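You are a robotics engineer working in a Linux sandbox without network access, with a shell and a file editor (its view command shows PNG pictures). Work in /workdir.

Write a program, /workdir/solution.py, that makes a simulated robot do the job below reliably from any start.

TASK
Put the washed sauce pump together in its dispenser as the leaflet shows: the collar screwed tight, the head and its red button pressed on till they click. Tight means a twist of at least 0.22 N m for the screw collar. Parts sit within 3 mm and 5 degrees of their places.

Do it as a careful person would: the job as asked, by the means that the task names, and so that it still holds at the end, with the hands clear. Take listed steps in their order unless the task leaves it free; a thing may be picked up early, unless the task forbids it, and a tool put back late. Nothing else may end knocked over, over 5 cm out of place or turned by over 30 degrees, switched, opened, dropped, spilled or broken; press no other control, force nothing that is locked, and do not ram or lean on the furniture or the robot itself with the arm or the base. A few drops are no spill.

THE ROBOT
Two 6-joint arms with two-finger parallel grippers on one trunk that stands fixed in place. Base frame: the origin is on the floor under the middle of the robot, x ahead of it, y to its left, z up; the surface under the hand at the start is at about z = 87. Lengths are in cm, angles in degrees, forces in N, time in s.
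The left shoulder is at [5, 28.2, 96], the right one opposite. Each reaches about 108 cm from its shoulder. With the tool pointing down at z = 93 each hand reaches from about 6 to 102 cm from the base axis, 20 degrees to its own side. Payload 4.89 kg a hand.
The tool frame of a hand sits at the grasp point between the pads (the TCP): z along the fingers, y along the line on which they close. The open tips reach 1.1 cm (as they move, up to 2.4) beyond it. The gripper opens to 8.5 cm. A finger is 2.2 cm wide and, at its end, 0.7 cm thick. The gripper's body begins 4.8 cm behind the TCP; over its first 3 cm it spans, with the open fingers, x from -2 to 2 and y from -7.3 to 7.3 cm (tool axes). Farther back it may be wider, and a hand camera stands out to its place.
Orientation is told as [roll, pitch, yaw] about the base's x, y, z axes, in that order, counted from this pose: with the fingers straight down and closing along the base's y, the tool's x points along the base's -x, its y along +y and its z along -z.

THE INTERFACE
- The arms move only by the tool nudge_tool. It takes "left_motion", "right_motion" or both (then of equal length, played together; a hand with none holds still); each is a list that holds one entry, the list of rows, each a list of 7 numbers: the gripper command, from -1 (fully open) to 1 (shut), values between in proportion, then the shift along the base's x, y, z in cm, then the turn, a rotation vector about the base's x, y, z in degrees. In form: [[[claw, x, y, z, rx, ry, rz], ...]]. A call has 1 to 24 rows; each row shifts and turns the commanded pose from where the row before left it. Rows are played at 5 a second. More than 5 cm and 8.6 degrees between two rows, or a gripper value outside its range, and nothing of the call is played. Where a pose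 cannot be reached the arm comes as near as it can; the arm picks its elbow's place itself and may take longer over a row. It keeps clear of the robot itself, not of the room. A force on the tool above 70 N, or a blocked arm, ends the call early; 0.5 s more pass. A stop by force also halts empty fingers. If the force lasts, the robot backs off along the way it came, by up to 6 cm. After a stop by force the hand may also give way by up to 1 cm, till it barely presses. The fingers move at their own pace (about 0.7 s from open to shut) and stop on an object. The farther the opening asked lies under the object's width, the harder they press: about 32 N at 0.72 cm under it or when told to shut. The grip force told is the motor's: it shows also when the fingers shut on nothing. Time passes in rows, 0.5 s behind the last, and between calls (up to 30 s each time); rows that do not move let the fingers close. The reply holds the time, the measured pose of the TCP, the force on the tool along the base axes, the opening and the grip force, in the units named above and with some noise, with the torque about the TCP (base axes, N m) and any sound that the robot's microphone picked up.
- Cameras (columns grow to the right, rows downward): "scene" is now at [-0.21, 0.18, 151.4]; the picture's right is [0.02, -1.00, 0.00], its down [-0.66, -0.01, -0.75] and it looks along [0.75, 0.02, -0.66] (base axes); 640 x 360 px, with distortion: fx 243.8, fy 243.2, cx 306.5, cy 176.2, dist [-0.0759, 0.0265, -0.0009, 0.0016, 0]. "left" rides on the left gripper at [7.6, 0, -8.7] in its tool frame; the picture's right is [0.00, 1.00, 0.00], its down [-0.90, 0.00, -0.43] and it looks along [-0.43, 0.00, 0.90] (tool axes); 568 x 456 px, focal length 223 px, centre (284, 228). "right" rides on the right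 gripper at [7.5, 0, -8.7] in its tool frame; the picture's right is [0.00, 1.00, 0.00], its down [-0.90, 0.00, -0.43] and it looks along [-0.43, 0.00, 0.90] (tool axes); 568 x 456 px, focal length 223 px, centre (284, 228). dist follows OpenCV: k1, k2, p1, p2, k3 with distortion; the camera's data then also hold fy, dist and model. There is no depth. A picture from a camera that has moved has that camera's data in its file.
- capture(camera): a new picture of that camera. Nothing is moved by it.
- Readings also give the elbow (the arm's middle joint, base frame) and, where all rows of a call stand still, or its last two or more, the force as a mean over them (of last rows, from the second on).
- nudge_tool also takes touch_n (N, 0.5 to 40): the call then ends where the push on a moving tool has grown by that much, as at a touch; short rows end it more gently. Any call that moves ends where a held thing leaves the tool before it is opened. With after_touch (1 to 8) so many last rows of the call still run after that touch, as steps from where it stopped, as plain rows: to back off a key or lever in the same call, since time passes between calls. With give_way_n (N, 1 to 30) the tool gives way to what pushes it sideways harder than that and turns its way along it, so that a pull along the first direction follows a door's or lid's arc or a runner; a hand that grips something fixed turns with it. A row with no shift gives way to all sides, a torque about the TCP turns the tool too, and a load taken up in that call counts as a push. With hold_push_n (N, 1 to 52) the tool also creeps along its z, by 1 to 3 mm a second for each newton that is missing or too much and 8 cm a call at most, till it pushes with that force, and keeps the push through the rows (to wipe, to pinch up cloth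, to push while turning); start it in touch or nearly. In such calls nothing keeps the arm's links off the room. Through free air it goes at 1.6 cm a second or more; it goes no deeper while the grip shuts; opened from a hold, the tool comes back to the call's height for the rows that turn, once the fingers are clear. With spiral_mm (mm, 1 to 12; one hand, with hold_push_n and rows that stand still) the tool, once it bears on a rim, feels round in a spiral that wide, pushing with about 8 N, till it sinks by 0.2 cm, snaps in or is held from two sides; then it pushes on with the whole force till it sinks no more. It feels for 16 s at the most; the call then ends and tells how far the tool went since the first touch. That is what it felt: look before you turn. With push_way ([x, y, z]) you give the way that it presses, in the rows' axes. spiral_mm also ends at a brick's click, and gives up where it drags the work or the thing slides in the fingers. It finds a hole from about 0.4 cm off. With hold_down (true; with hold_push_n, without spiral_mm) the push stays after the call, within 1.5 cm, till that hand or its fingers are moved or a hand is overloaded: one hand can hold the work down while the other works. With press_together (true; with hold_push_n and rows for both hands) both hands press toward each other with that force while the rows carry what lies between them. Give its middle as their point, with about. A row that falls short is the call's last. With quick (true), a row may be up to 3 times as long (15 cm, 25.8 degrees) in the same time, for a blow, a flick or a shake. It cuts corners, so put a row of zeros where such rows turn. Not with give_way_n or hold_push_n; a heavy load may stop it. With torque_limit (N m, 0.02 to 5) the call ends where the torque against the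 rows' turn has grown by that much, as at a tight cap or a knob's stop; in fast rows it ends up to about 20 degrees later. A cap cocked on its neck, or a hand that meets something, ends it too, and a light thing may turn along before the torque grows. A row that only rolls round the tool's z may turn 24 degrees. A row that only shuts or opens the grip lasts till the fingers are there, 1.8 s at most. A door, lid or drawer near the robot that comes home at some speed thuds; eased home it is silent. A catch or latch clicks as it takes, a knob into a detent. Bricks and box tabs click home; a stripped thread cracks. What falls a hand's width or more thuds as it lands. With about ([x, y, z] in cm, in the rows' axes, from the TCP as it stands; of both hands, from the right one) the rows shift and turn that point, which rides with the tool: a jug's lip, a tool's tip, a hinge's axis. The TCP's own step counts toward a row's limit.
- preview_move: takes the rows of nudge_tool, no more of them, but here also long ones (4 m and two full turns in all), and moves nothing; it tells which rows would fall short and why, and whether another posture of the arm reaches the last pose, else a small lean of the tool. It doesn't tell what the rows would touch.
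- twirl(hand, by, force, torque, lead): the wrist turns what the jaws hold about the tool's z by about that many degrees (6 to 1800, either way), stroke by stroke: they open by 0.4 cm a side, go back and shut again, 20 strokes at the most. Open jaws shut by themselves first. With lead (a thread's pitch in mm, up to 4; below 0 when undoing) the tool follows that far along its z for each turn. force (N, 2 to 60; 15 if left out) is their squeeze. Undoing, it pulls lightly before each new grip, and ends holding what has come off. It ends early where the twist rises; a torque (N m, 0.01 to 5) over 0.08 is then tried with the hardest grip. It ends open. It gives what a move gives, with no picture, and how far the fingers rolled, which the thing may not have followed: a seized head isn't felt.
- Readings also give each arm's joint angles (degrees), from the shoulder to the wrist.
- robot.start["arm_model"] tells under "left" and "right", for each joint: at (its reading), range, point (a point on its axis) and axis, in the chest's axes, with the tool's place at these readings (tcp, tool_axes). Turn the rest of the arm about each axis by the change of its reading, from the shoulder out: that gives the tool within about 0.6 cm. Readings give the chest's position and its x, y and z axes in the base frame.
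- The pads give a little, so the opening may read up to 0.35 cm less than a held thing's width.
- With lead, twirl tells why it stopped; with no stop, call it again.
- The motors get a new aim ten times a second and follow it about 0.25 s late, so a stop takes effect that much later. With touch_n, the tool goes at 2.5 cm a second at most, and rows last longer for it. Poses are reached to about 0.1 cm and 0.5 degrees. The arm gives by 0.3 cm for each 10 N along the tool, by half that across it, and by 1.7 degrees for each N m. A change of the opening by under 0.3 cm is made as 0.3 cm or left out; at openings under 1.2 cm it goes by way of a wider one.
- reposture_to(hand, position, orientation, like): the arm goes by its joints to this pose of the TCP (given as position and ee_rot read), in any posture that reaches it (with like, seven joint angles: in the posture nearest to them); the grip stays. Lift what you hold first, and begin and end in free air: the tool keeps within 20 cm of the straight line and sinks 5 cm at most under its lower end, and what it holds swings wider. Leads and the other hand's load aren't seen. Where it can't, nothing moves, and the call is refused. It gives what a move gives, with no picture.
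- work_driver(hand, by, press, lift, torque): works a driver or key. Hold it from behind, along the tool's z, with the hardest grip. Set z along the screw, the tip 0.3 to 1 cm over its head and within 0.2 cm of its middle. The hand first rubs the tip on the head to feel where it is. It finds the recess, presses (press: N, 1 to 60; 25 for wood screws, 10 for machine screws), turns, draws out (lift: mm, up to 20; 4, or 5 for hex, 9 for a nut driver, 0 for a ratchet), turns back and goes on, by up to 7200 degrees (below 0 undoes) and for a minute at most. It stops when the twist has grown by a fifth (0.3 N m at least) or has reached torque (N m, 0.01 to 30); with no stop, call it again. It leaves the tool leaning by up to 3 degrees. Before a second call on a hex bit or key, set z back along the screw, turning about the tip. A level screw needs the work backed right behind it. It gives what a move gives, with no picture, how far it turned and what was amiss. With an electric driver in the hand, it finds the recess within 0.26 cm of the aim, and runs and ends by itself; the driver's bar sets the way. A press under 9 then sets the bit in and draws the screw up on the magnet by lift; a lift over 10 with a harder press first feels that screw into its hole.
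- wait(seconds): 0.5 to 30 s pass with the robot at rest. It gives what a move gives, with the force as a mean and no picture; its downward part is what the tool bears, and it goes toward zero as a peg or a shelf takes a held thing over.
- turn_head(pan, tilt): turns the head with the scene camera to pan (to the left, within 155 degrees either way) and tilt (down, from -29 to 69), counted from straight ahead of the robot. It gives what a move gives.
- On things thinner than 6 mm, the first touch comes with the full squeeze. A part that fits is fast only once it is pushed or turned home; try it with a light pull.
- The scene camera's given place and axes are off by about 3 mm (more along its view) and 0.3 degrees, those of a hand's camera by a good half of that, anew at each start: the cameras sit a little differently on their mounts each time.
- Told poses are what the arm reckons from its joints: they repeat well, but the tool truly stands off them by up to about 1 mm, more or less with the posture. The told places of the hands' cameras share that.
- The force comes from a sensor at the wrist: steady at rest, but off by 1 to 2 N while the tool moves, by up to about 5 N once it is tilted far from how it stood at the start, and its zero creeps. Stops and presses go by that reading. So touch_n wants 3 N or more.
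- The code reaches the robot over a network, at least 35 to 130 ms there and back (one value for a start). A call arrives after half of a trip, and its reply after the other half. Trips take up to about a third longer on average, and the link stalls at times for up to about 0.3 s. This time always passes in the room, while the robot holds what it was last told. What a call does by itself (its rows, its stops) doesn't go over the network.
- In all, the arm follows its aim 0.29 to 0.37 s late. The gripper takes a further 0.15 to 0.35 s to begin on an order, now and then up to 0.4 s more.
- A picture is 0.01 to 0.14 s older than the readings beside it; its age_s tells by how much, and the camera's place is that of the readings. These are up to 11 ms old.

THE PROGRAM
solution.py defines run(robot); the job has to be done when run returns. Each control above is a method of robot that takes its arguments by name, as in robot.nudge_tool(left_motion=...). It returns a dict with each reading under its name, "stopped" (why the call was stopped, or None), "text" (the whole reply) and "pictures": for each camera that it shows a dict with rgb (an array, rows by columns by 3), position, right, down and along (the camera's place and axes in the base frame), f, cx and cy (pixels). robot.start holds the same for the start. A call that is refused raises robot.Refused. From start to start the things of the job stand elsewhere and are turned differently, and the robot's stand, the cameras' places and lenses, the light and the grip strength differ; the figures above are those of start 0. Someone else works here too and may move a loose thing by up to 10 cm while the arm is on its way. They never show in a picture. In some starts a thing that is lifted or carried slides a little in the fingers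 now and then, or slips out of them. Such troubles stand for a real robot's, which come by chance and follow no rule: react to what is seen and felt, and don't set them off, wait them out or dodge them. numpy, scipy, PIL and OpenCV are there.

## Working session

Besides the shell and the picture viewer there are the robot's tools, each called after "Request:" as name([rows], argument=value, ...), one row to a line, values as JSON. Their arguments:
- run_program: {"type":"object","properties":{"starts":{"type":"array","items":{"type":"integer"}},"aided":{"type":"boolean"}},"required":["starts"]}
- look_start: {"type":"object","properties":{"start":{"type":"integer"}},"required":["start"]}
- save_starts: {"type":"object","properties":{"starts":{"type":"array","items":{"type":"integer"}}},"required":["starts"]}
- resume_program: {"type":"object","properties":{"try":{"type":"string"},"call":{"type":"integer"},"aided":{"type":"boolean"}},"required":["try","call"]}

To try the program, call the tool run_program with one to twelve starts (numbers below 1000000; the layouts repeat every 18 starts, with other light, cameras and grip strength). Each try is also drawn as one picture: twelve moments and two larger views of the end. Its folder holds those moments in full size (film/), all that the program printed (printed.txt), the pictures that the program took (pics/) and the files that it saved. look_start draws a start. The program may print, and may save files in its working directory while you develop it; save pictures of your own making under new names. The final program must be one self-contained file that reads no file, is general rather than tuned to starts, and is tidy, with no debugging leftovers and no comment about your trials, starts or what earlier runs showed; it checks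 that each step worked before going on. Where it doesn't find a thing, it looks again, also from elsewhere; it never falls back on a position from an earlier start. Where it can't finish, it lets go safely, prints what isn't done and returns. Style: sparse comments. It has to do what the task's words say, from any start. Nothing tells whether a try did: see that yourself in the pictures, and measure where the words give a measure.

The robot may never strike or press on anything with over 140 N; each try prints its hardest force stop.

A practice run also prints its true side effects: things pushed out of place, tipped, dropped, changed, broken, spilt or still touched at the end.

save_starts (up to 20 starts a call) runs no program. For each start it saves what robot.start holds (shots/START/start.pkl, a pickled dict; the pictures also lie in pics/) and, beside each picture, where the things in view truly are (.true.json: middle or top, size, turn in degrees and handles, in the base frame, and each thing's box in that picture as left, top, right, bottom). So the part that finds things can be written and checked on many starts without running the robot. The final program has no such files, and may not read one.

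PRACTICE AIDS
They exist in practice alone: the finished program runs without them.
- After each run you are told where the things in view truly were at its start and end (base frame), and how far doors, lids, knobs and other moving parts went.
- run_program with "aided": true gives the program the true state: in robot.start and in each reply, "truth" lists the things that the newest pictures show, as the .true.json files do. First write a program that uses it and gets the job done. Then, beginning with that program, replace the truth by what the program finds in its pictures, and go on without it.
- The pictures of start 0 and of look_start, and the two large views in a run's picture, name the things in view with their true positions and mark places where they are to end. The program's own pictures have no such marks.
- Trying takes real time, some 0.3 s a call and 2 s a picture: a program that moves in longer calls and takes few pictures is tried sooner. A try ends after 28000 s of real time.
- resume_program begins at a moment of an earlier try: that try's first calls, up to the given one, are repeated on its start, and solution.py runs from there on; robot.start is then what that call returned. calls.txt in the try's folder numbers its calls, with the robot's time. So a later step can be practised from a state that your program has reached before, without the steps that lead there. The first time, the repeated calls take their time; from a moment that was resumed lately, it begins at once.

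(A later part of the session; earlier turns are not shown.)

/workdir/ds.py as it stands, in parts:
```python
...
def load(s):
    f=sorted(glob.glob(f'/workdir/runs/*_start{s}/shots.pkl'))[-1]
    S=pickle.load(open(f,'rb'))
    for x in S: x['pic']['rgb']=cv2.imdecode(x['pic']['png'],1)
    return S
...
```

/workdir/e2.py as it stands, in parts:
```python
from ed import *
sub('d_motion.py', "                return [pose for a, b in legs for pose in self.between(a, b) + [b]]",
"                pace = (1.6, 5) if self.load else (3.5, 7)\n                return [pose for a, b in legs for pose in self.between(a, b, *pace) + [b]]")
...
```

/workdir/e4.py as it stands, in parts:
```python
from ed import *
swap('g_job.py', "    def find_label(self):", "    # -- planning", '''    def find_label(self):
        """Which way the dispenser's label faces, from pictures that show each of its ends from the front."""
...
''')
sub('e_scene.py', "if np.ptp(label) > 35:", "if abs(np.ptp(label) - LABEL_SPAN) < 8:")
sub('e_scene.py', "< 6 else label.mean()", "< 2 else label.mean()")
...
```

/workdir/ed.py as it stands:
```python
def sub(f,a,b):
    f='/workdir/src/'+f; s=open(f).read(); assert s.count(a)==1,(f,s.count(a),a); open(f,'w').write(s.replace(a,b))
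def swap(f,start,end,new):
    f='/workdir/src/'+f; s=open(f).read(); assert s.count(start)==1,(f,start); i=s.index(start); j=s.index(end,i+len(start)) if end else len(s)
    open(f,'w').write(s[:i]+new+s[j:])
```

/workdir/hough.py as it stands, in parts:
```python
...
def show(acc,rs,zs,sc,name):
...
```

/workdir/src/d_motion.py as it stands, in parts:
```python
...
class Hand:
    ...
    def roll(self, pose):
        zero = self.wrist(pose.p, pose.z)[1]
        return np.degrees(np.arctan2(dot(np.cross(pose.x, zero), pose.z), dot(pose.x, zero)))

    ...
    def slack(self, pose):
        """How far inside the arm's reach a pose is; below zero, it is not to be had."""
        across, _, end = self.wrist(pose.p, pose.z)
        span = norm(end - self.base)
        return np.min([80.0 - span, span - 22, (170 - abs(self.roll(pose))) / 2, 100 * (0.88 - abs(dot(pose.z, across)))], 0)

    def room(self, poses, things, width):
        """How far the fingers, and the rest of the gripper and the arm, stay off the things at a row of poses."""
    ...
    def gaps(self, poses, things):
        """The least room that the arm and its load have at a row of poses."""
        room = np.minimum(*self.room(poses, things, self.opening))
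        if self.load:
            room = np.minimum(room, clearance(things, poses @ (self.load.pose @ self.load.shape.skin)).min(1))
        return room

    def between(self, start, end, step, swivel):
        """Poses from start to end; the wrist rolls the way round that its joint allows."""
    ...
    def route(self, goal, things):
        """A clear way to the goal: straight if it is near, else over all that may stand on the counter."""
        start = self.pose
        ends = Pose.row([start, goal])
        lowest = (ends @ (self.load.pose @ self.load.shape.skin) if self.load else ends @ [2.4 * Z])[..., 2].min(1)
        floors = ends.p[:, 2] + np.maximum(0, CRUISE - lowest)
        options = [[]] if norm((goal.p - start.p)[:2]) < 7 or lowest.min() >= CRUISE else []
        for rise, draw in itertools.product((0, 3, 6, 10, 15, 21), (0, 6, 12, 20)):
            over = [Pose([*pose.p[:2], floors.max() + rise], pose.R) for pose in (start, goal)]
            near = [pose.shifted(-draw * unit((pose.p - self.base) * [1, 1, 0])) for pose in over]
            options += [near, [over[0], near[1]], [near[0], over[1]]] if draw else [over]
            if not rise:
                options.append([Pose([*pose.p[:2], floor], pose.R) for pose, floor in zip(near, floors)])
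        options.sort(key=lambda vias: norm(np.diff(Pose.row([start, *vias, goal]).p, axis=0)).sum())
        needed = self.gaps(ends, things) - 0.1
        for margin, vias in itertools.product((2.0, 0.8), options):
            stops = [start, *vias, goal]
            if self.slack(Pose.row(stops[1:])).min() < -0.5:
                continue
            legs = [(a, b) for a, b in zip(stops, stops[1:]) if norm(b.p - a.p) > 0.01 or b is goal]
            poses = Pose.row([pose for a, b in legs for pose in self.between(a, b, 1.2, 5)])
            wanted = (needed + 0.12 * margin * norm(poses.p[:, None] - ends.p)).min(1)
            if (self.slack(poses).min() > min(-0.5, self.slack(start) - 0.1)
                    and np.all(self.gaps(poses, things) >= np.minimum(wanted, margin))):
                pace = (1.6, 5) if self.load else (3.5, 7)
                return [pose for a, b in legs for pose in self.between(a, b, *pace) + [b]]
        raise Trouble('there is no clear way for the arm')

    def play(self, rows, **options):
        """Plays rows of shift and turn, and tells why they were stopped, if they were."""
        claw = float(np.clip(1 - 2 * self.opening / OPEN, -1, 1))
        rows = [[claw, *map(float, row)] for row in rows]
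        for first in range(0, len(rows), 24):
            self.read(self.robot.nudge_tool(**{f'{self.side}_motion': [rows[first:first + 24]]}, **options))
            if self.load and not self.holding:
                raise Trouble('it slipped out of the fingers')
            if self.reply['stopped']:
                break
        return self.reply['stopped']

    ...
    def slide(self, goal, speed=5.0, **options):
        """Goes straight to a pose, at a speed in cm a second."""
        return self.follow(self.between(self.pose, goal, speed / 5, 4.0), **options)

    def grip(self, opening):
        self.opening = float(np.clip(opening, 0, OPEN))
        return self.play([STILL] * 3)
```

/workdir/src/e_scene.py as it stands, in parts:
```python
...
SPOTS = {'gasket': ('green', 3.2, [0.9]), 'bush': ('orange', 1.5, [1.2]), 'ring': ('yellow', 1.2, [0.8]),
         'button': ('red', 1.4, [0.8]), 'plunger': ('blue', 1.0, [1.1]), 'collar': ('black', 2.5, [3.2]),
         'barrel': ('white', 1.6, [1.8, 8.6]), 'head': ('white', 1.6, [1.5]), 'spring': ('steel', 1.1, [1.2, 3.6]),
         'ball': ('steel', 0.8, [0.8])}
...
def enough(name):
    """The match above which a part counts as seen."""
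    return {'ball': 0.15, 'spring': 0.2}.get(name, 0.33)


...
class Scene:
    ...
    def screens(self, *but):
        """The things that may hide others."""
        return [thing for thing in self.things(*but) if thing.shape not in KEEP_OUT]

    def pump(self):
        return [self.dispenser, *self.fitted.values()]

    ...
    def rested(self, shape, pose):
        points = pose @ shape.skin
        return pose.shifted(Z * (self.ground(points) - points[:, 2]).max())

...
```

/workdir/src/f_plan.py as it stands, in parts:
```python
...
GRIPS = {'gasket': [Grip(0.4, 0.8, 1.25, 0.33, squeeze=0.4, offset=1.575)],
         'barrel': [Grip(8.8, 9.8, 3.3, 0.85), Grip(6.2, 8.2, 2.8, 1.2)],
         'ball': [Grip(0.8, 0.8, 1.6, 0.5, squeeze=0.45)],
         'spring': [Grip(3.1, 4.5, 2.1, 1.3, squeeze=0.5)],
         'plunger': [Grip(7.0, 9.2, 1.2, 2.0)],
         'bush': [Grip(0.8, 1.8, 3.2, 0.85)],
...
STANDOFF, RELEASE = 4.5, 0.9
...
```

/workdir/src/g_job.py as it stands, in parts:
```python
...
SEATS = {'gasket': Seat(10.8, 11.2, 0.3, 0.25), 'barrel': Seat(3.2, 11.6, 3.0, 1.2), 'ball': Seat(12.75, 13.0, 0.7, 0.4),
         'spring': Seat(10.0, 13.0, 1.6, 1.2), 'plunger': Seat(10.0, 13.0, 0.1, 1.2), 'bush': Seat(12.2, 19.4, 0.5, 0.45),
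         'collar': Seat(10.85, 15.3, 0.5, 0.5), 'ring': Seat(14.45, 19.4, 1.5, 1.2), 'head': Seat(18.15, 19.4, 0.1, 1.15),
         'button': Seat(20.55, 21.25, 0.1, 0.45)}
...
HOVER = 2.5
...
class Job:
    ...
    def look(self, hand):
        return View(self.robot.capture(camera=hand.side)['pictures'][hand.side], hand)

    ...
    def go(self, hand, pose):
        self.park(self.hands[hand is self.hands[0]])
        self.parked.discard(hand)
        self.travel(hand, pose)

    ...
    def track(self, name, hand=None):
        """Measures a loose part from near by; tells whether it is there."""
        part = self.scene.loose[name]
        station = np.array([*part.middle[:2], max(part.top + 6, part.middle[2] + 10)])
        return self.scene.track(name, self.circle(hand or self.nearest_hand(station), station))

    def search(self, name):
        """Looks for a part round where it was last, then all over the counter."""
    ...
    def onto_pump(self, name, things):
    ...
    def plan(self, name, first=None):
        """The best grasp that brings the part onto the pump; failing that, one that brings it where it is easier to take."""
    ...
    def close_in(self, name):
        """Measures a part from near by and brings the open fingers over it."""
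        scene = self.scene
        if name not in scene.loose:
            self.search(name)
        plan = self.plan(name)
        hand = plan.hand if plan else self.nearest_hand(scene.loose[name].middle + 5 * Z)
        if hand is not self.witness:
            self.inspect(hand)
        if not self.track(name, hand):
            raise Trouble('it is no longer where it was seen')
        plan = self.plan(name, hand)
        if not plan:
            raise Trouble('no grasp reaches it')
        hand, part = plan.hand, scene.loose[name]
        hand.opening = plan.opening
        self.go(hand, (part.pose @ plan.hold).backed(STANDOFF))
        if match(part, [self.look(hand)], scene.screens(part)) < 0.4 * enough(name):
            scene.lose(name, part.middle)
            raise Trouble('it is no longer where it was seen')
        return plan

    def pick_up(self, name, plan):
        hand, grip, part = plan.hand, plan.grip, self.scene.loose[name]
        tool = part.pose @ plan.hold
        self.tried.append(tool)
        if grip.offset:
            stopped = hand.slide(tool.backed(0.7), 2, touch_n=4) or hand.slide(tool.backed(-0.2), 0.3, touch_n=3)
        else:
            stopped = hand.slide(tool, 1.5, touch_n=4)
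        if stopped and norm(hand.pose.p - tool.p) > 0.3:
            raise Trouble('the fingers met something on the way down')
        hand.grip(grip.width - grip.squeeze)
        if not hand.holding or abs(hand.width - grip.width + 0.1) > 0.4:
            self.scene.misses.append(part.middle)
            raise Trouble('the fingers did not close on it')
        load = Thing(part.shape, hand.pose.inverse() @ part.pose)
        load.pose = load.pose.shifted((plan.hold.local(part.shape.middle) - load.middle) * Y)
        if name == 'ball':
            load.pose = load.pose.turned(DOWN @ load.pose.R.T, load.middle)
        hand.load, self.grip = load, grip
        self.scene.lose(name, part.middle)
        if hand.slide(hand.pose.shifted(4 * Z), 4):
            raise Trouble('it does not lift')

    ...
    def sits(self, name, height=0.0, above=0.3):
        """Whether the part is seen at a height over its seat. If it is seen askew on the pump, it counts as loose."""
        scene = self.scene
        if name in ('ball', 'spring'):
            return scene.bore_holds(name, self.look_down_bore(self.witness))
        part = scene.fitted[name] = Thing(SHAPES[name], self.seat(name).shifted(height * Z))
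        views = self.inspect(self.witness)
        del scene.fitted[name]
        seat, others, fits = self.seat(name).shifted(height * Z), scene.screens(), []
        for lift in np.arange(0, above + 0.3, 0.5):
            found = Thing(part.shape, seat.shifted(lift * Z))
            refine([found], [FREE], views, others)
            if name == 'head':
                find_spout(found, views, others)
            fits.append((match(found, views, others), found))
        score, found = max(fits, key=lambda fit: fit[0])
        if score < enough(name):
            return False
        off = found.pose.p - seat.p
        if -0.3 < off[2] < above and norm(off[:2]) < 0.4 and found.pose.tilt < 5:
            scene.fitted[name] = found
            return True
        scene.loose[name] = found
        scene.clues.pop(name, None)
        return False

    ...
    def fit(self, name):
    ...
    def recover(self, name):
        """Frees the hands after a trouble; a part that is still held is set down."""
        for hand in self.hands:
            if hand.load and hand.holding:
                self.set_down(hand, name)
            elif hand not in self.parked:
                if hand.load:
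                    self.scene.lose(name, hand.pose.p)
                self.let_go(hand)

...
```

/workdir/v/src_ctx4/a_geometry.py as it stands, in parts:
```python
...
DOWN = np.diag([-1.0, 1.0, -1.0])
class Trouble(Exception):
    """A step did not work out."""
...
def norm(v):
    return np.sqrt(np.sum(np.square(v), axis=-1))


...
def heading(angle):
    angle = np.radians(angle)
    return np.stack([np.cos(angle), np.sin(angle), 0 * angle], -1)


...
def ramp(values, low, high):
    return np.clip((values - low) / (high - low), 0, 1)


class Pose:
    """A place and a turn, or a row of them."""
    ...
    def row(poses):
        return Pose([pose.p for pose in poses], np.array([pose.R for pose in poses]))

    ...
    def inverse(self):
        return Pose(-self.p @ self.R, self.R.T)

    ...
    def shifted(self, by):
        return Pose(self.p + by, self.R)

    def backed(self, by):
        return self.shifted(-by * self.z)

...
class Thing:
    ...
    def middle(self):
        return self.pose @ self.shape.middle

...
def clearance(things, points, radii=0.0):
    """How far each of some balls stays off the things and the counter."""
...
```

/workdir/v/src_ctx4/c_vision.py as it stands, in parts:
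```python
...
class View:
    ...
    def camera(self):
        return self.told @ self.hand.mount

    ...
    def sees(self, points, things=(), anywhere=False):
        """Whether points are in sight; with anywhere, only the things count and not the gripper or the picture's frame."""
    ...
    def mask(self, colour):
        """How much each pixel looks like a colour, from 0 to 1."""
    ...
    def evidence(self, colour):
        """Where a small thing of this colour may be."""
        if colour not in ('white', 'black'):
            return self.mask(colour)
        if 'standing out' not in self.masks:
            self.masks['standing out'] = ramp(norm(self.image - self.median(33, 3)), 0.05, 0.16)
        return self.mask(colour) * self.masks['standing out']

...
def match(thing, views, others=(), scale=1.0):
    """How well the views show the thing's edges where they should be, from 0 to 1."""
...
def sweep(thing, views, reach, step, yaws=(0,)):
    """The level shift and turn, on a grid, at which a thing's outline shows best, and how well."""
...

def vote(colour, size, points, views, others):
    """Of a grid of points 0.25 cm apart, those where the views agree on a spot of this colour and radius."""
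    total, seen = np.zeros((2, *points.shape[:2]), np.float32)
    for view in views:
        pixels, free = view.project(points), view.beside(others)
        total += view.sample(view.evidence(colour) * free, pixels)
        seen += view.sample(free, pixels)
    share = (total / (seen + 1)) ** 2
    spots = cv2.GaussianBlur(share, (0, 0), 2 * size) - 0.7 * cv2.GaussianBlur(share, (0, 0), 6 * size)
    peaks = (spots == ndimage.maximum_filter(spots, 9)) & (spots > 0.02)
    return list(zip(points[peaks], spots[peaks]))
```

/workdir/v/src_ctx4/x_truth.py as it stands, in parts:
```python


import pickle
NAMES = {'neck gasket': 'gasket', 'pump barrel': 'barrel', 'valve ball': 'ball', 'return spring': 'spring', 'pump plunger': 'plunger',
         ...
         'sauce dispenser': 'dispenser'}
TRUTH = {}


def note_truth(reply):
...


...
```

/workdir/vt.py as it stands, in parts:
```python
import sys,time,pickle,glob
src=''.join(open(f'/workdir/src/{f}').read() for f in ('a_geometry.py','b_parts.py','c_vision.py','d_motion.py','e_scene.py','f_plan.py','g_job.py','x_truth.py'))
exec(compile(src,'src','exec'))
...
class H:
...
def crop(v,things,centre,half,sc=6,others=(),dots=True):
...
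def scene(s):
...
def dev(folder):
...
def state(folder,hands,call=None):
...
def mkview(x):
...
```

```bash
cd /workdir && cat > t22.py <<'EOF'
from vt import *
st=pickle.load(open('/workdir/shots/0/start.pkl','rb')) if glob.glob('/workdir/shots/0/start.pkl') else pickle.load(open(glob.glob('/workdir/shots/*/start.pkl')[0],'rb'))
class R: start=st; Refused=Exception
job=Job(R()); job.scene=sc=state('029_start202',job.hands,183)
hand=job.hands[0]
hand.pose=Pose([63.3,4.55,94.32],Rotation.from_euler('xyz',[0,53,79],degrees=True).as_matrix()@DOWN); hand.width=1.22; hand.opening=0.4
# the load: middle at 62.2,-1.2,92.6
x=pickle.load(open('/workdir/runs/029_start202/dev.pkl','rb'))
V=[mkview(s) for s in x if s['call'] in (173,175,177)]
sc.search('plunger',V,np.array([62,-1,90.]),(6,6)); sc.track('plunger',V); part=sc.loose.pop('plunger'); print(part.middle,part.pose.z)
hand.load=Thing(part.shape,hand.pose.inverse()@part.pose.shifted(4*Z)); job.grip=GRIPS['plunger'][0]
things=sc.things()
print('roll',hand.roll(hand.pose),'slack',hand.slack(hand.pose),'room',hand.room(Pose.row([hand.pose]),things,0.4),'gaps',hand.gaps(Pose.row([hand.pose]),things))
cost,goal=job.onto_pump('plunger',things)(hand,job.grip,hand.load.pose.inverse(),9); print(cost)
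entry=Pose(sc.dispenser.pose.p+SEATS['plunger'].entry*Z,goal.R); top=max(p.top for p in sc.pump())
g=entry.shifted((HOVER+max(top-entry.p[2],0))*Z)@hand.load.pose.inverse()
print('goal',g.p,g.z,'roll',hand.roll(g),'slack',hand.slack(g),hand.gaps(Pose.row([g]),things))
for dz in range(0,26,2):
    p=Pose.row([hand.pose.shifted(dz*Z)]); print(dz,hand.slack(p),hand.room(p,things,0.4),hand.gaps(p,things))
try: print(len(hand.route(g,things)))
except Trouble as t: print(t)
EOF
python3 t22.py
```

```text
[62.39 -1.11 88.74] [ 0.18  0.98 -0.05]
roll 79.79622268120586 slack 8.600933177599856 room (array([1.03]), array([2.25])) gaps [0.43]
1.6061266378671026
goal [ 54.59   0.62 113.75] [ 0.55 -0.34 -0.77] roll -4.235567143357258 slack 27.122371616808017 [2.51]
0 [8.6] (array([1.03]), array([2.25])) [0.43]
2 [8.6] (array([1.03]), array([2.61])) [0.43]
4 [8.6] (array([1.53]), array([3.58])) [0.53]
6 [8.6] (array([2.39]), array([4.71])) [1.46]
8 [8.6] (array([3.58]), array([14.14])) [3.2]
10 [8.6] (array([14.18]), array([3.69])) [3.69]
12 [8.6] (array([16.18]), array([3.69])) [3.69]
14 [8.6] (array([18.18]), array([3.69])) [3.69]
16 [8.6] (array([20.18]), array([3.69])) [3.69]
18 [8.6] (array([22.12]), array([3.69])) [3.69]
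20 [8.6] (array([23.06]), array([3.69])) [3.69]
22 [8.6] (array([26.18]), array([11.81])) [11.81]
24 [8.6] (array([28.18]), array([10.02])) [10.02]
there is no clear way for the arm
```

```bash
cd /workdir && cat > t23.py <<'EOF'
from vt import *
run=sys.argv[1]; name=sys.argv[2]; c0,c1=int(sys.argv[3]),int(sys.argv[4]); half=int(sys.argv[5]) if len(sys.argv)>5 else 50
x=pickle.load(open(f'/workdir/runs/{run}/dev.pkl','rb'))
sc=state(run,[H('left'),H('right')],c0); part=sc.loose[name]
V=[mkview(s) for s in x if c0<=s['call']<=c1]
rows=[]
for v in V:
    print(v.x['call'],v.x['why'],round(match(part,[v],sc.screens(part)),2))
    a=crop(v,[part],part.middle,half,3,sc.screens(part),dots=False); b=crop(v,[part],part.middle,half,3,sc.screens(part))
    rgb=v.rgb; v.rgb=np.repeat((v.mask(SPOTS[name][0])*255).astype(np.uint8)[...,None],3,2); m=crop(v,[part],part.middle,half,3,sc.screens(part)); v.rgb=rgb
    rows.append(np.vstack([a,b,m]))
cv2.imwrite('/workdir/v/o.png',np.hstack(rows)[...,::-1])
EOF
python3 t23.py 029_start207 spring 104 112
```

```text
104 look_down_bore 0.13
106 track 0.23
108 track 0.07
110 track 0.23
112 close_in 0.03
```

View /workdir/v/o.png

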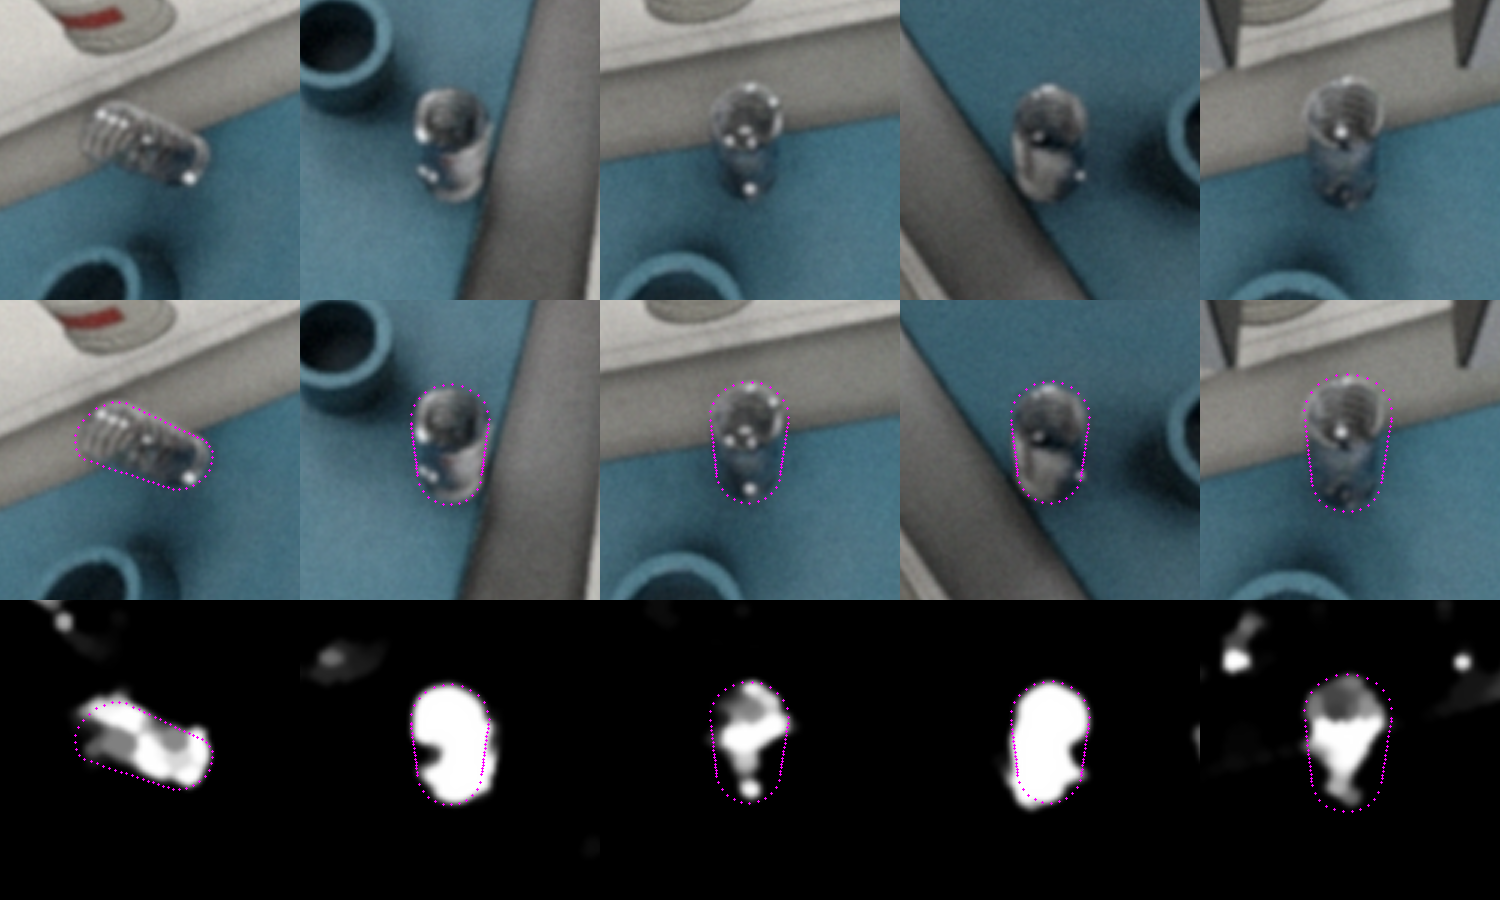

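```bash
cd /workdir && ls runs | sed 's/_start.*//' | uniq -c | tail -14; cat > mk_steel.py <<'EOF'
from vt import *
import os
os.makedirs('v/st',exist_ok=True)
for d in sorted(glob.glob('runs/0[12]*')):
    run=d.split('/')[-1]
    if int(run[:3])<17 or not os.path.exists(d+'/dev.pkl') or not os.path.exists(d+'/state026.pkl') and not glob.glob(d+'/state*'): continue
    x=pickle.load(open(d+'/dev.pkl','rb'))
    for name in ('spring','ball'):
        tr=[s for s in x if s['tag']==name and s['why']=='track'][:3]; ci=[s for s in x if s['tag']==name and s['why']=='close_in'][:1]
        if len(tr)<3 or not ci or ci[0]['call']-tr[0]['call']>10: continue
        pickle.dump(dict(run=run,name=name,tr=tr,ci=ci),open(f'v/st/{name}_{run}.pkl','wb'))
EOF
python3 mk_steel.py; ls v/st | wc -l
```

```text
      1 016
      1 017
      2 018
      2 019
      6 020
     12 021
      6 022
      1 023
      1 024
      6 025
      8 026
      1 027
      1 028
     12 029
0Traceback (most recent call last):
  File "/workdir/mk_steel.py", line 9, in <module>
    tr=[s for s in x if s['tag']==name and s['why']=='track'][:3]; ci=[s for s in x if s['tag']==name and s['why']=='close_in'][:1]
                                           ~^^^^^^^
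KeyError: 'why'
```

```bash
cd /workdir && sed -i "s/s\['why'\]==/s.get('why')==/g" mk_steel.py && python3 mk_steel.py; ls v/st | wc -l; cat > t24.py <<'EOF'
from vt import *
import multiprocessing as mp
def one(f):
    D=pickle.load(open(f,'rb')); name=D['name']; V=[mkview(x) for x in D['tr']]; C=[mkview(x) for x in D['ci']]
    sc=state(D['run'],[H('left'),H('right')],D['tr'][0]['call'])
    if name not in sc.loose: return None
    part,score=sc.fit(name,sc.loose[name].pose,V); oth=sc.screens(sc.loose[name])
    t=D['tr'][0]['truth'].get(name); e=norm(part.middle-t['centre']) if t else -1
    pos=(score,sweep(part,V,0,0.5)[1],match(part,C,oth),sweep(part,C,0,0.5)[1])
    rng=np.random.default_rng(1); neg=[]
    for k in range(6):
        p=sc.rested(part.shape,part.pose.shifted(rng.uniform(3,7)*heading(rng.uniform(0,360))))
        if clearance([t for t in sc.things(sc.loose[name],sc.board)],(p@part.shape.skin)).min()<0 and k<5: continue
        q=Thing(part.shape,p); c=(match(q,C,oth),sweep(q,C,0,0.5)[1]); q,s=sc.fit(name,p,V)
        if norm(q.middle-part.middle)>2: neg.append((s,sweep(q,V,0,0.5)[1],*c))
    return f,e,pos,neg,part.middle[2]
if __name__=='__main__':
    for name in ('spring','ball'):
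        r=[x for x in mp.Pool(2).map(one,sorted(glob.glob(f'/workdir/v/st/{name}*')),1) if x]
        P=np.array([x[2] for x in r]); N=np.array(sum([x[3] for x in r],[]))
        print(name,len(P),len(N)); print('pos pct 0,5,20,50\n',np.percentile(P,[0,5,20,50],axis=0)); print('neg pct 50,90,98,100\n',np.percentile(N,[50,90,98,100],axis=0))
        for x in sorted(r,key=lambda x:x[2][0])[:8]: print(x[0][-20:],round(x[1],2),np.array(x[2]),round(x[4],1))
        print('err',np.percentile([x[1] for x in r if x[1]>=0],[50,90,100]))
EOF
python3 t24.py
```

```text
40
spring 20 86
pos pct 0,5,20,50
 [[0.28 0.69 0.03 0.4 ]
 [0.29 0.7  0.1  0.48]
 [0.33 0.77 0.21 0.75]
 [0.37 0.82 0.27 0.84]]
neg pct 50,90,98,100
 [[ 0.   -0.    0.    0.  ]
 [ 0.    0.01  0.    0.  ]
 [ 0.04  0.08  0.    0.04]
 [ 0.09  0.12  0.02  0.07]]
ing_029_start207.pkl -1 [0.28 0.69 0.03 0.4 ] 90.0
ing_026_start117.pkl 0.06 [0.29 0.7  0.11 0.48] 90.1
ing_029_start208.pkl -1 [0.3  0.78 0.27 0.84] 90.0
ing_029_start211.pkl -1 [0.32 0.78 0.27 0.82] 90.1
ing_026_start118.pkl 0.06 [0.33 0.78 0.26 0.89] 90.0
ing_026_start119.pkl 0.12 [0.34 0.8  0.23 0.92] 90.0
ing_029_start206.pkl -1 [0.34 0.73 0.1  0.62] 90.0
ing_029_start200.pkl -1 [0.35 0.81 0.23 0.91] 90.1
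err [0.08 0.14 0.19]
ball 20 92
pos pct 0,5,20,50
 [[0.19 0.82 0.13 0.82]
 [0.21 0.86 0.14 0.82]
 [0.24 0.88 0.16 0.84]
 [0.32 0.93 0.21 0.89]]
neg pct 50,90,98,100
 [[0.   0.   0.   0.  ]
 [0.   0.   0.   0.  ]
 [0.   0.   0.   0.  ]
 [0.   0.06 0.04 0.08]]
all_029_start206.pkl -1 [0.19 0.93 0.24 0.99] 89.1
all_026_start116.pkl 0.49 [0.22 0.94 0.16 0.85] 89.1
all_029_start202.pkl -1 [0.23 0.88 0.16 0.84] 88.6
all_026_start117.pkl 0.04 [0.24 0.88 0.18 0.82] 88.6
all_026_start118.pkl 0.07 [0.24 0.88 0.15 0.83] 88.6
all_026_start112.pkl 0.07 [0.26 0.91 0.15 0.89] 88.6
all_029_start208.pkl -1 [0.26 0.92 0.14 0.88] 88.6
all_029_start207.pkl -1 [0.28 0.94 0.21 0.94] 88.6
err [0.07 0.28 0.49]
```

```bash
cd /workdir && python3 - <<'EOF'
from ed import *
sub('c_vision.py','def vote(colour','''def filled(thing, views):
    """How well a steel thing's outline is filled in the views; it mirrors what is round it, so its edges may not show."""
    return sweep(thing, views, 0, 0.5)[1] if 'steel' in thing.shape.colours else 0.0


def vote(colour''')
sub('e_scene.py','        if score < enough(name):\n            self.lose','        if score < enough(name) * (0.5 if filled(found, views) > 0.6 else 1):\n            self.lose')
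sub('g_job.py','''        self.go(hand, (part.pose @ plan.hold).backed(STANDOFF))
        if match(part, [self.look(hand)], scene.screens(part)) < 0.4 * enough(name):
''','''        self.tried.append(part.pose @ plan.hold)
        self.go(hand, self.tried[-1].backed(STANDOFF))
        views = [self.look(hand)]
        if match(part, views, scene.screens(part)) < 0.4 * enough(name) and filled(part, views) < 0.2:
''')
sub('g_job.py','''        self.tried.append(tool)
        if grip.offset''','''        if grip.offset''')
sub('g_job.py','''            if hand.load and hand.holding:
                self.set_down''','''            if hand.load and hand.holding:
                hand.slide(hand.pose.shifted(4 * Z), 2, touch_n=4)
                self.set_down''')
swap('d_motion.py','        needed = self.gaps(ends, things) - 0.1','    def play(','''        needed = self.gaps(ends, things) - 0.1
        # The room asked for grows with the distance from the way's ends, at last only after a narrow stretch.
        for (margin, narrow), vias in itertools.product(((2.0, 0), (0.8, 0), (0.8, 7)), options):
            stops = [start, *vias, goal]
            if self.slack(Pose.row(stops[1:])).min() < -0.5:
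                continue
            legs = [(a, b) for a, b in zip(stops, stops[1:]) if norm(b.p - a.p) > 0.01 or b is goal]
            poses = Pose.row([pose for a, b in legs for pose in self.between(a, b, 1.2, 5)])
            away = np.maximum(norm(poses.p[:, None] - ends.p) - narrow, 0)
            wanted = (np.minimum(needed, 0.1 if narrow else margin) + 0.12 * margin * away).min(1)
            if (self.slack(poses).min() > min(-0.5, self.slack(start) - 0.1)
                    and np.all(self.gaps(poses, things) >= np.minimum(wanted, margin))):
                pace = (1.6, 5) if self.load or narrow else (3.5, 7)
                return [pose for a, b in legs for pose in self.between(a, b, *pace) + [b]]
        raise Trouble('there is no clear way for the arm')

''')
EOF
python3 t22.py | tail -1; grep -n "" runs/029_start200/log.txt | sed -n '/== fit button/,/== press/p' | cut -c1-200 | grep -v "circle>go"; for s in 208 210; do grep -B6 -A8 TROUBLE runs/029_start$s/log.txt | grep -v "^      " | cut -c1-200; done
```

```text
29
326:== fit button call 328
327:  plan button left cost 1.66 final True lean 1/30 open 5.00 hold [-0.09  0.9   2.59]
328:      329 t778 go>park r [ 38.02 -48.05 119.99] [ -0.   0. -35.] w 8.48 F [1.  0.7 1. ] Tz 0.01  
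332:  dispenser [ 56.1  -10.59  87.8 ] 
336:  track button True [71.58  0.17 88.29] 0.72 
337:  plan button left cost 1.70 final True lean 2/30 open 5.00 hold [-0.14  0.89  2.59]
338:      342 t810 close_in>go l [71.47  0.17 94.96] [ 0. -2.  1.] w 5.0 F [ 0.  -0.3  0.1] Tz 0.02  
339:      344 t814 fit>pick_up l [71.68  0.15 90.28] [ 0. -2.  2.] w 5.0 F [-0.2 -0.4  0.8] Tz 0.01  
340:      345 t816 pick_up>grip l [71.68  0.17 90.3 ] [ 0. -2.  2.] w 3.0 F [-0.2 -0.1  1.3] Tz 0.01  
341:      346 t817 fit>pick_up l [71.63  0.19 94.33] [ 0. -2.  2.] w 3.0 F [-0.1 -0.4 -0.6] Tz 0.02  
342:  TROUBLE it sits badly in the fingers
343:  RECOVER button  346
344:      347 t823 set_down>go l [ 44.19  -7.29 102.85] [ -5. -24. -38.] w 3.0 F [-0.7 -0.2 -1.6] Tz 0.04  
345:      348 t826 set_down>go l [38.62 -9.98 93.77] [ -0. -30. -50.] w 3.0 F [-0.8 -0.4  0. ] Tz 0.09  
346:  load button m 0.14>0.28 before  after  w 3.0 disp 0.32
347:      350 t832 recover>set_down l [38.41 -9.78 89.67] [  0. -30. -51.] w 3.0 F [-0.9  0.4 -0.3] Tz 0.06  
348:      351 t833 let_go>grip l [38.42 -9.79 89.67] [  0. -30. -51.] w 3.88 F [-0.8  0.2  0.1] Tz 0.06  
349:      352 t835 set_down>let_go l [36.9  -7.98 93.49] [  0. -30. -51.] w 3.88 F [-1.8 -0.2 -1. ] Tz 0.12  
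350:  plan button right cost 0.02 final True lean 0/0 open 5.00 hold [0.   0.   2.67]
351:      353 t840 go>park l [ 37.93  47.86 119.95] [ 0.  0. 35.] w 3.88 F [0.4 0.2 0.3] Tz 0.01  
352:      354 t841 go>park l [ 37.93  47.86 119.95] [ 0.  0. 35.] w 3.88 F [ 0.4 -0.1  0.2] Tz 0.01  
356:  dispenser [ 56.13 -10.48  87.8 ] 
360:  track button True [ 39.02 -10.37  87.68] 0.79 
361:  plan button right cost 0.02 final True lean 0/0 open 5.00 hold [0.   0.   2.67]
362:      367 t873 close_in>go r [ 39.02 -10.36  94.1 ] [ 0.  0. 32.] w 5.0 F [ 1.7 -0.3  0.5] Tz 0.02  
363:      369 t877 fit>pick_up r [ 39.02 -10.33  89.6 ] [ 0.  0. 32.] w 5.0 F [1.1 0.  0.9] Tz 0.02  
364:      370 t879 pick_up>grip r [ 39.03 -10.34  89.59] [-0. -0. 32.] w 2.93 F [0.9 0.1 0.8] Tz 0.01  
365:      371 t881 fit>pick_up r [ 38.94 -10.35  93.58] [-0. -0. 32.] w 2.93 F [ 1.5  0.2 -0.2] Tz -0.02  
366:      372 t886 line_up>go r [ 53.7  -12.03 114.28] [ 0. -0. 15.] w 2.93 F [ 1.  -0.3  0.3] Tz -0.01  
367:      373 t888 line_up>go r [ 56.26 -10.46 114.25] [ 0. -0. 15.] w 2.93 F [ 0.9 -0.4  0.6] Tz -0.01  
368:  load button m 0.49>0.54 before  after  w 2.93 disp 0.53
369:      375 t890 put_on>put_on r [ 56.2  -10.5  112.25] [-0. -0. 15.] w 2.93 F [1.2 0.5 0.6] Tz 0.01  
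370:      376 t891 put_on>put_on r [ 56.06 -10.5  112.17] [-0. -0. 15.] w 2.93 F [1.6 0.4 0.4] Tz 0.0  
371:      377 t895 put_on>put_on r [ 56.06 -10.47 111.07] [-0. -0. 15.] w 2.93 F [ 1.5 -0.1  1.7] Tz 0.02 TOUCH 
372:  STOP button 0.11
373:      378 t896 fit>press_held r [ 56.07 -10.48 111.05] [-0. -1. 15.] w 2.93 F [1.  0.2 4.9] Tz 0.01  
374:      379 t897 fit>press_held r [ 56.09 -10.47 111.03] [-0. -1. 15.] w 2.93 F [0.8 0.4 9.1] Tz 0.01  
375:      380 t898 fit>press_held r [ 56.09 -10.47 110.94] [ 0. -1. 15.] w 2.93 F [ 0.8  0.5 11.2] Tz 0.02  ['heard: snap']
376:      381 t899 fit>press_held r [ 56.09 -10.51 110.95] [ 0. -1. 15.] w 2.93 F [1.3 1.1 4.7] Tz 0.02  
377:      382 t902 let_go>grip r [ 56.09 -10.51 110.96] [ 0. -1. 15.] w 3.84 F [1.4 0.3 0.7] Tz 0.02  
378:      383 t904 fit>let_go r [ 55.97 -10.51 115.27] [ 0. -1. 15.] w 3.84 F [ 1.2 -0.2  0.4] Tz -0.01  
382:  dispenser [ 56.14 -10.46  87.8 ] 
383:  sits button True [-0.08  0.02 -0.01] tilt 1.9 yaw -7.0 | 
384:== press button call 389
  track ring True [ 66.67 -36.77  88.4 ] 0.61 
  plan ring right cost 0.10 final True lean 0/0 open 4.50 hold [0.   0.   2.71]
  TROUBLE it is no longer where it was seen
  RECOVER ring  267
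  search ring [ 66.67 -36.77 111.  ] True [ 71.39 -29.9   88.4 ] 0.67 
  track button True [66.63 13.94 88.48] 0.75 
  plan button left cost 0.02 final True lean 0/0 open 5.00 hold [0.   0.   2.67]
  TROUBLE it is no longer where it was seen
  RECOVER button  347
  search button [ 66.63  13.94 111.  ] True [65.8   4.98 88.48] 0.77 
```

```bash
cd /workdir && cat mk_search.py; ls v/se | wc -l; ls v/se | sed 's/_.*//' | uniq -c; time python3 t21.py all head
```

```text
from vt import *
import os
os.makedirs('/workdir/v/se',exist_ok=True)
for d in sorted(sum([glob.glob(f'/workdir/runs/{a}_*') for a in sys.argv[1:]],[])):
    run=d.split('/')[-1]; S=pickle.load(open(d+'/dev.pkl','rb')); groups=[]
    for i,x in enumerate(S):
        if x['why'] in('survey','search') and x['tag'] in SEATS:
            if groups and groups[-1][-1] is S[i-1] and S[i-1]['why']==x['why'] and len(groups[-1])<(12 if x['why']=='survey' else 3): groups[-1].append(x)
            else: groups.append([x])
    n=0
    for g in groups:
        name=g[0]['tag']; t=g[-1]['truth'].get(name)
        if not t or sum(name in x['seen'] for x in g)<2: continue
        mid=np.mean([x['p'] for x in g],0); c=np.array(t['centre']); reach=(25.5,46) if g[0]['why']=='survey' else (14,14)
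        if np.any(np.abs(c-mid)[:2]>np.array(reach)-1.5) or c[2]<87: continue
        pickle.dump(dict(run=run,name=name,t=t,mid=mid,reach=reach,g=g),open(f'/workdir/v/se/{name}_{run}_{g[0]["call"]}.pkl','wb')); n+=1
80
      3 ball
      4 barrel
      8 bush
      5 button
      7 collar
      8 gasket
     23 head
      4 plunger
      8 ring
     10 spring
head_022_start101_408 n12 z 88.1 tilt 148 rank 0 d 1.9 WRONG (np.float64(0.36), 30) 15s
head_022_start101_469 n3 z 88.2 tilt 95 rank 3 d 1.1 MISS None 12s
head_022_start101_504 n3 z 88.2 tilt 95 rank 1 d 2.1 OK (np.float64(0.42), 95) 9s
head_022_start101_584 n3 z 88.2 tilt 95 rank 1 d 1.2 MISS None 12s
head_022_start101_590 n12 z 88.2 tilt 95 rank 5 d 2.7 OK (np.float64(0.4), 94) 14s
head_022_start103_443 n3 z 89.3 tilt 0 rank 1 d 2.2 OK (np.float64(0.78), 0) 2s
head_022_start104_462 n12 z 88.5 tilt 0 rank 0 d 4.3 OK (np.float64(0.36), 39) 15s
head_022_start104_531 n12 z 88.5 tilt 0 rank 0 d 4.3 OK (np.float64(0.35), 41) 15s
head_022_start104_600 n12 z 88.5 tilt 0 rank 0 d 4.2 OK (np.float64(0.36), 35) 15s
head_022_start104_670 n12 z 88.5 tilt 0 rank 0 d 4.3 OK (np.float64(0.35), 41) 15s
head_022_start104_738 n12 z 88.5 tilt 0 rank 0 d 4.3 MISS None 14s
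head_022_start104_807 n12 z 88.5 tilt 0 rank 0 d 4.3 OK (np.float64(0.36), 39) 14s
head_022_start105_402 n3 z 89.3 tilt 0 rank 3 d 2.3 OK (np.float64(0.78), 0) 2s
head_025_start111_417 n3 z 89.3 tilt 0 rank 3 d 2.4 OK (np.float64(0.77), 0) 4s
head_026_start113_491 n3 z 89.3 tilt 0 rank 2 d 2.2 OK (np.float64(0.74), 0) 2s
head_026_start114_439 n12 z 88.2 tilt 95 rank 5 d 1.5 MISS None 14s
head_026_start114_464 n12 z 88.2 tilt 95 rank 1 d 2.4 MISS None 14s
head_026_start114_530 n12 z 88.2 tilt 95 rank 5 d 1.3 MISS None 15s
head_026_start114_555 n12 z 88.2 tilt 95 rank 2 d 2.4 OK (np.float64(0.51), 96) 17s
head_026_start115_418 n3 z 89.3 tilt 0 rank 2 d 2.1 OK (np.float64(0.78), 0) 2s
head_026_start116_490 n3 z 89.3 tilt 0 rank 3 d 2.3 OK (np.float64(0.77), 0) 4s
head_026_start117_507 n12 z 88.2 tilt 95 rank 5 d 1.7 OK (np.float64(0.41), 96) 15s
head_026_start118_480 n3 z 89.3 tilt 0 rank 3 d 2.4 OK (np.float64(0.79), 0) 4s
16 of 23
real	2m8.067s
user	4m3.729s
sys	0m0.931s
```

```bash
cd /workdir && cat > t25.py <<'EOF'
from vt import *
rows=[]
for f in sys.argv[1:]:
    D=pickle.load(open(f'v/se/{f}.pkl','rb')); V=[mkview(x) for x in D['g']]; c=np.array(D['t']['centre'])
    V=sorted([v for v in V if v.sees(c[None])[0]],key=lambda v:norm(v.camera.p-c))[:5]
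    a=[crop(v,[],c,45,3) for v in V]; b=[]
    for v in V:
        v.rgb=np.repeat((v.evidence('white')*255).astype(np.uint8)[...,None],3,2); b.append(crop(v,[],c,45,3))
    for r in (a,b):
        r+= [np.zeros_like(r[0])]*(5-len(r)); rows.append(np.hstack(r))
cv2.imwrite('v/o.png',np.vstack(rows)[...,::-1])
EOF
python3 t25.py head_022_start101_469 head_022_start104_738 head_026_start114_439
```

```text
(no output)
```

View /workdir/v/o.png

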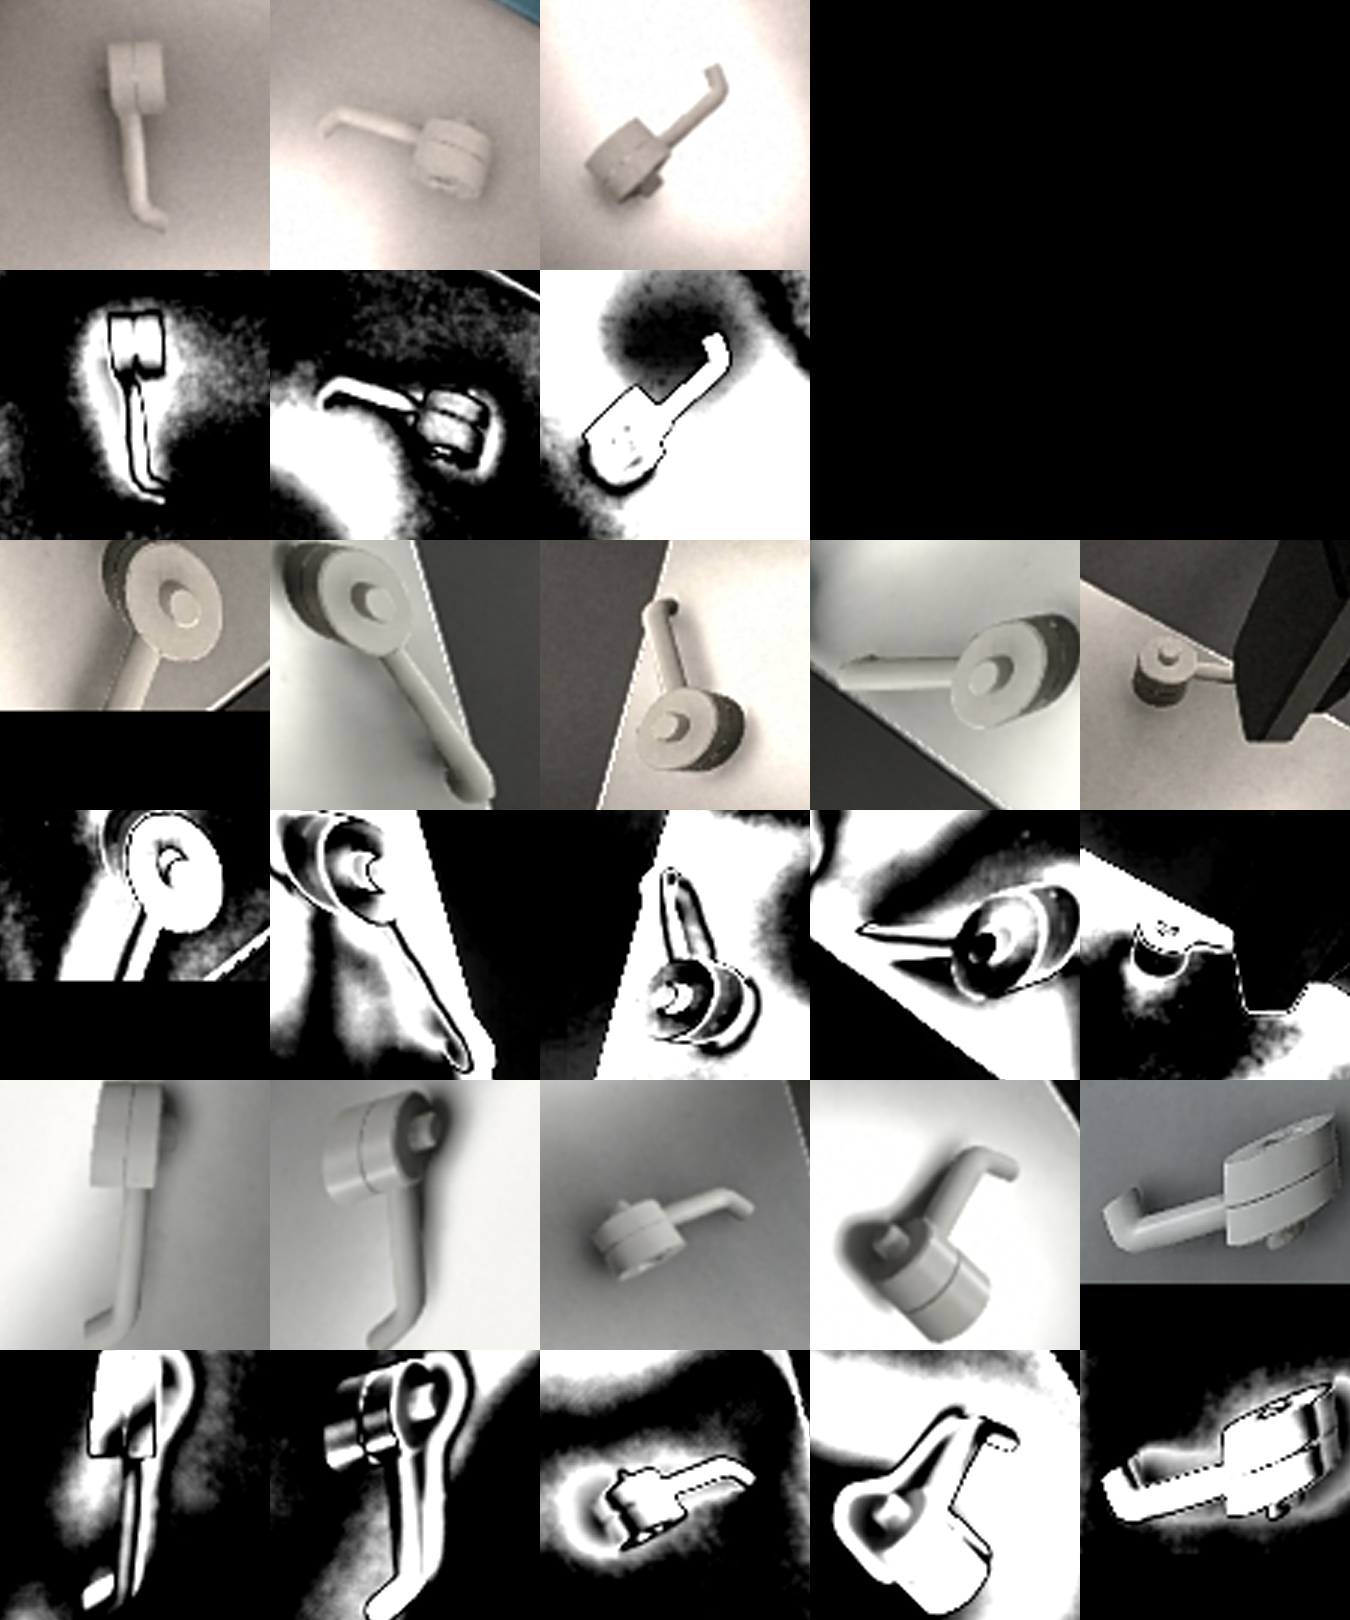

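```bash
cd /workdir && cat > t26.py <<'EOF'
from vt import *
import vt
def morph(image, operation, size):
    return cv2.morphologyEx(image, operation, cv2.getStructuringElement(cv2.MORPH_ELLIPSE, (size, size)))
def outlined(self,lo=0.012,hi=0.03,size=19):
    grey=self.image.mean(2)
    fine=cv2.GaussianBlur(grey,(0,0),0.8); wide=cv2.GaussianBlur(grey,(0,0),2.5)
    e=ramp(np.abs(fine-wide)/(wide+0.3),lo,hi)
    e=cv2.resize(cv2.dilate(e,np.ones((2,2),np.uint8)),None,fx=0.5,fy=0.5,interpolation=cv2.INTER_NEAREST)
    return cv2.resize(morph(morph(e,cv2.MORPH_CLOSE,size),cv2.MORPH_OPEN,5),grey.shape[::-1])
if __name__=='__main__':
    rows=[]
    for f in sys.argv[1:]:
        D=pickle.load(open(f'v/se/{f}.pkl','rb')); V=[mkview(x) for x in D['g']]; c=np.array(D['t']['centre'])
        V=sorted([v for v in V if v.sees(c[None])[0]],key=lambda v:norm(v.camera.p-c))[:5]
        a=[crop(v,[],c,135,1) for v in V]; b=[]
        for v in V:
            v.rgb=np.repeat((outlined(v)*v.mask('white')*255).astype(np.uint8)[...,None],3,2); b.append(crop(v,[],c,135,1))
        for r in (a,b):
            r+= [np.zeros_like(r[0])]*(5-len(r)); rows.append(np.hstack(r))
    cv2.imwrite('v/o.png',np.vstack(rows)[...,::-1])
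EOF
python3 t26.py head_022_start101_469 head_022_start104_738 head_026_start114_439
```

```text
(no output)
```

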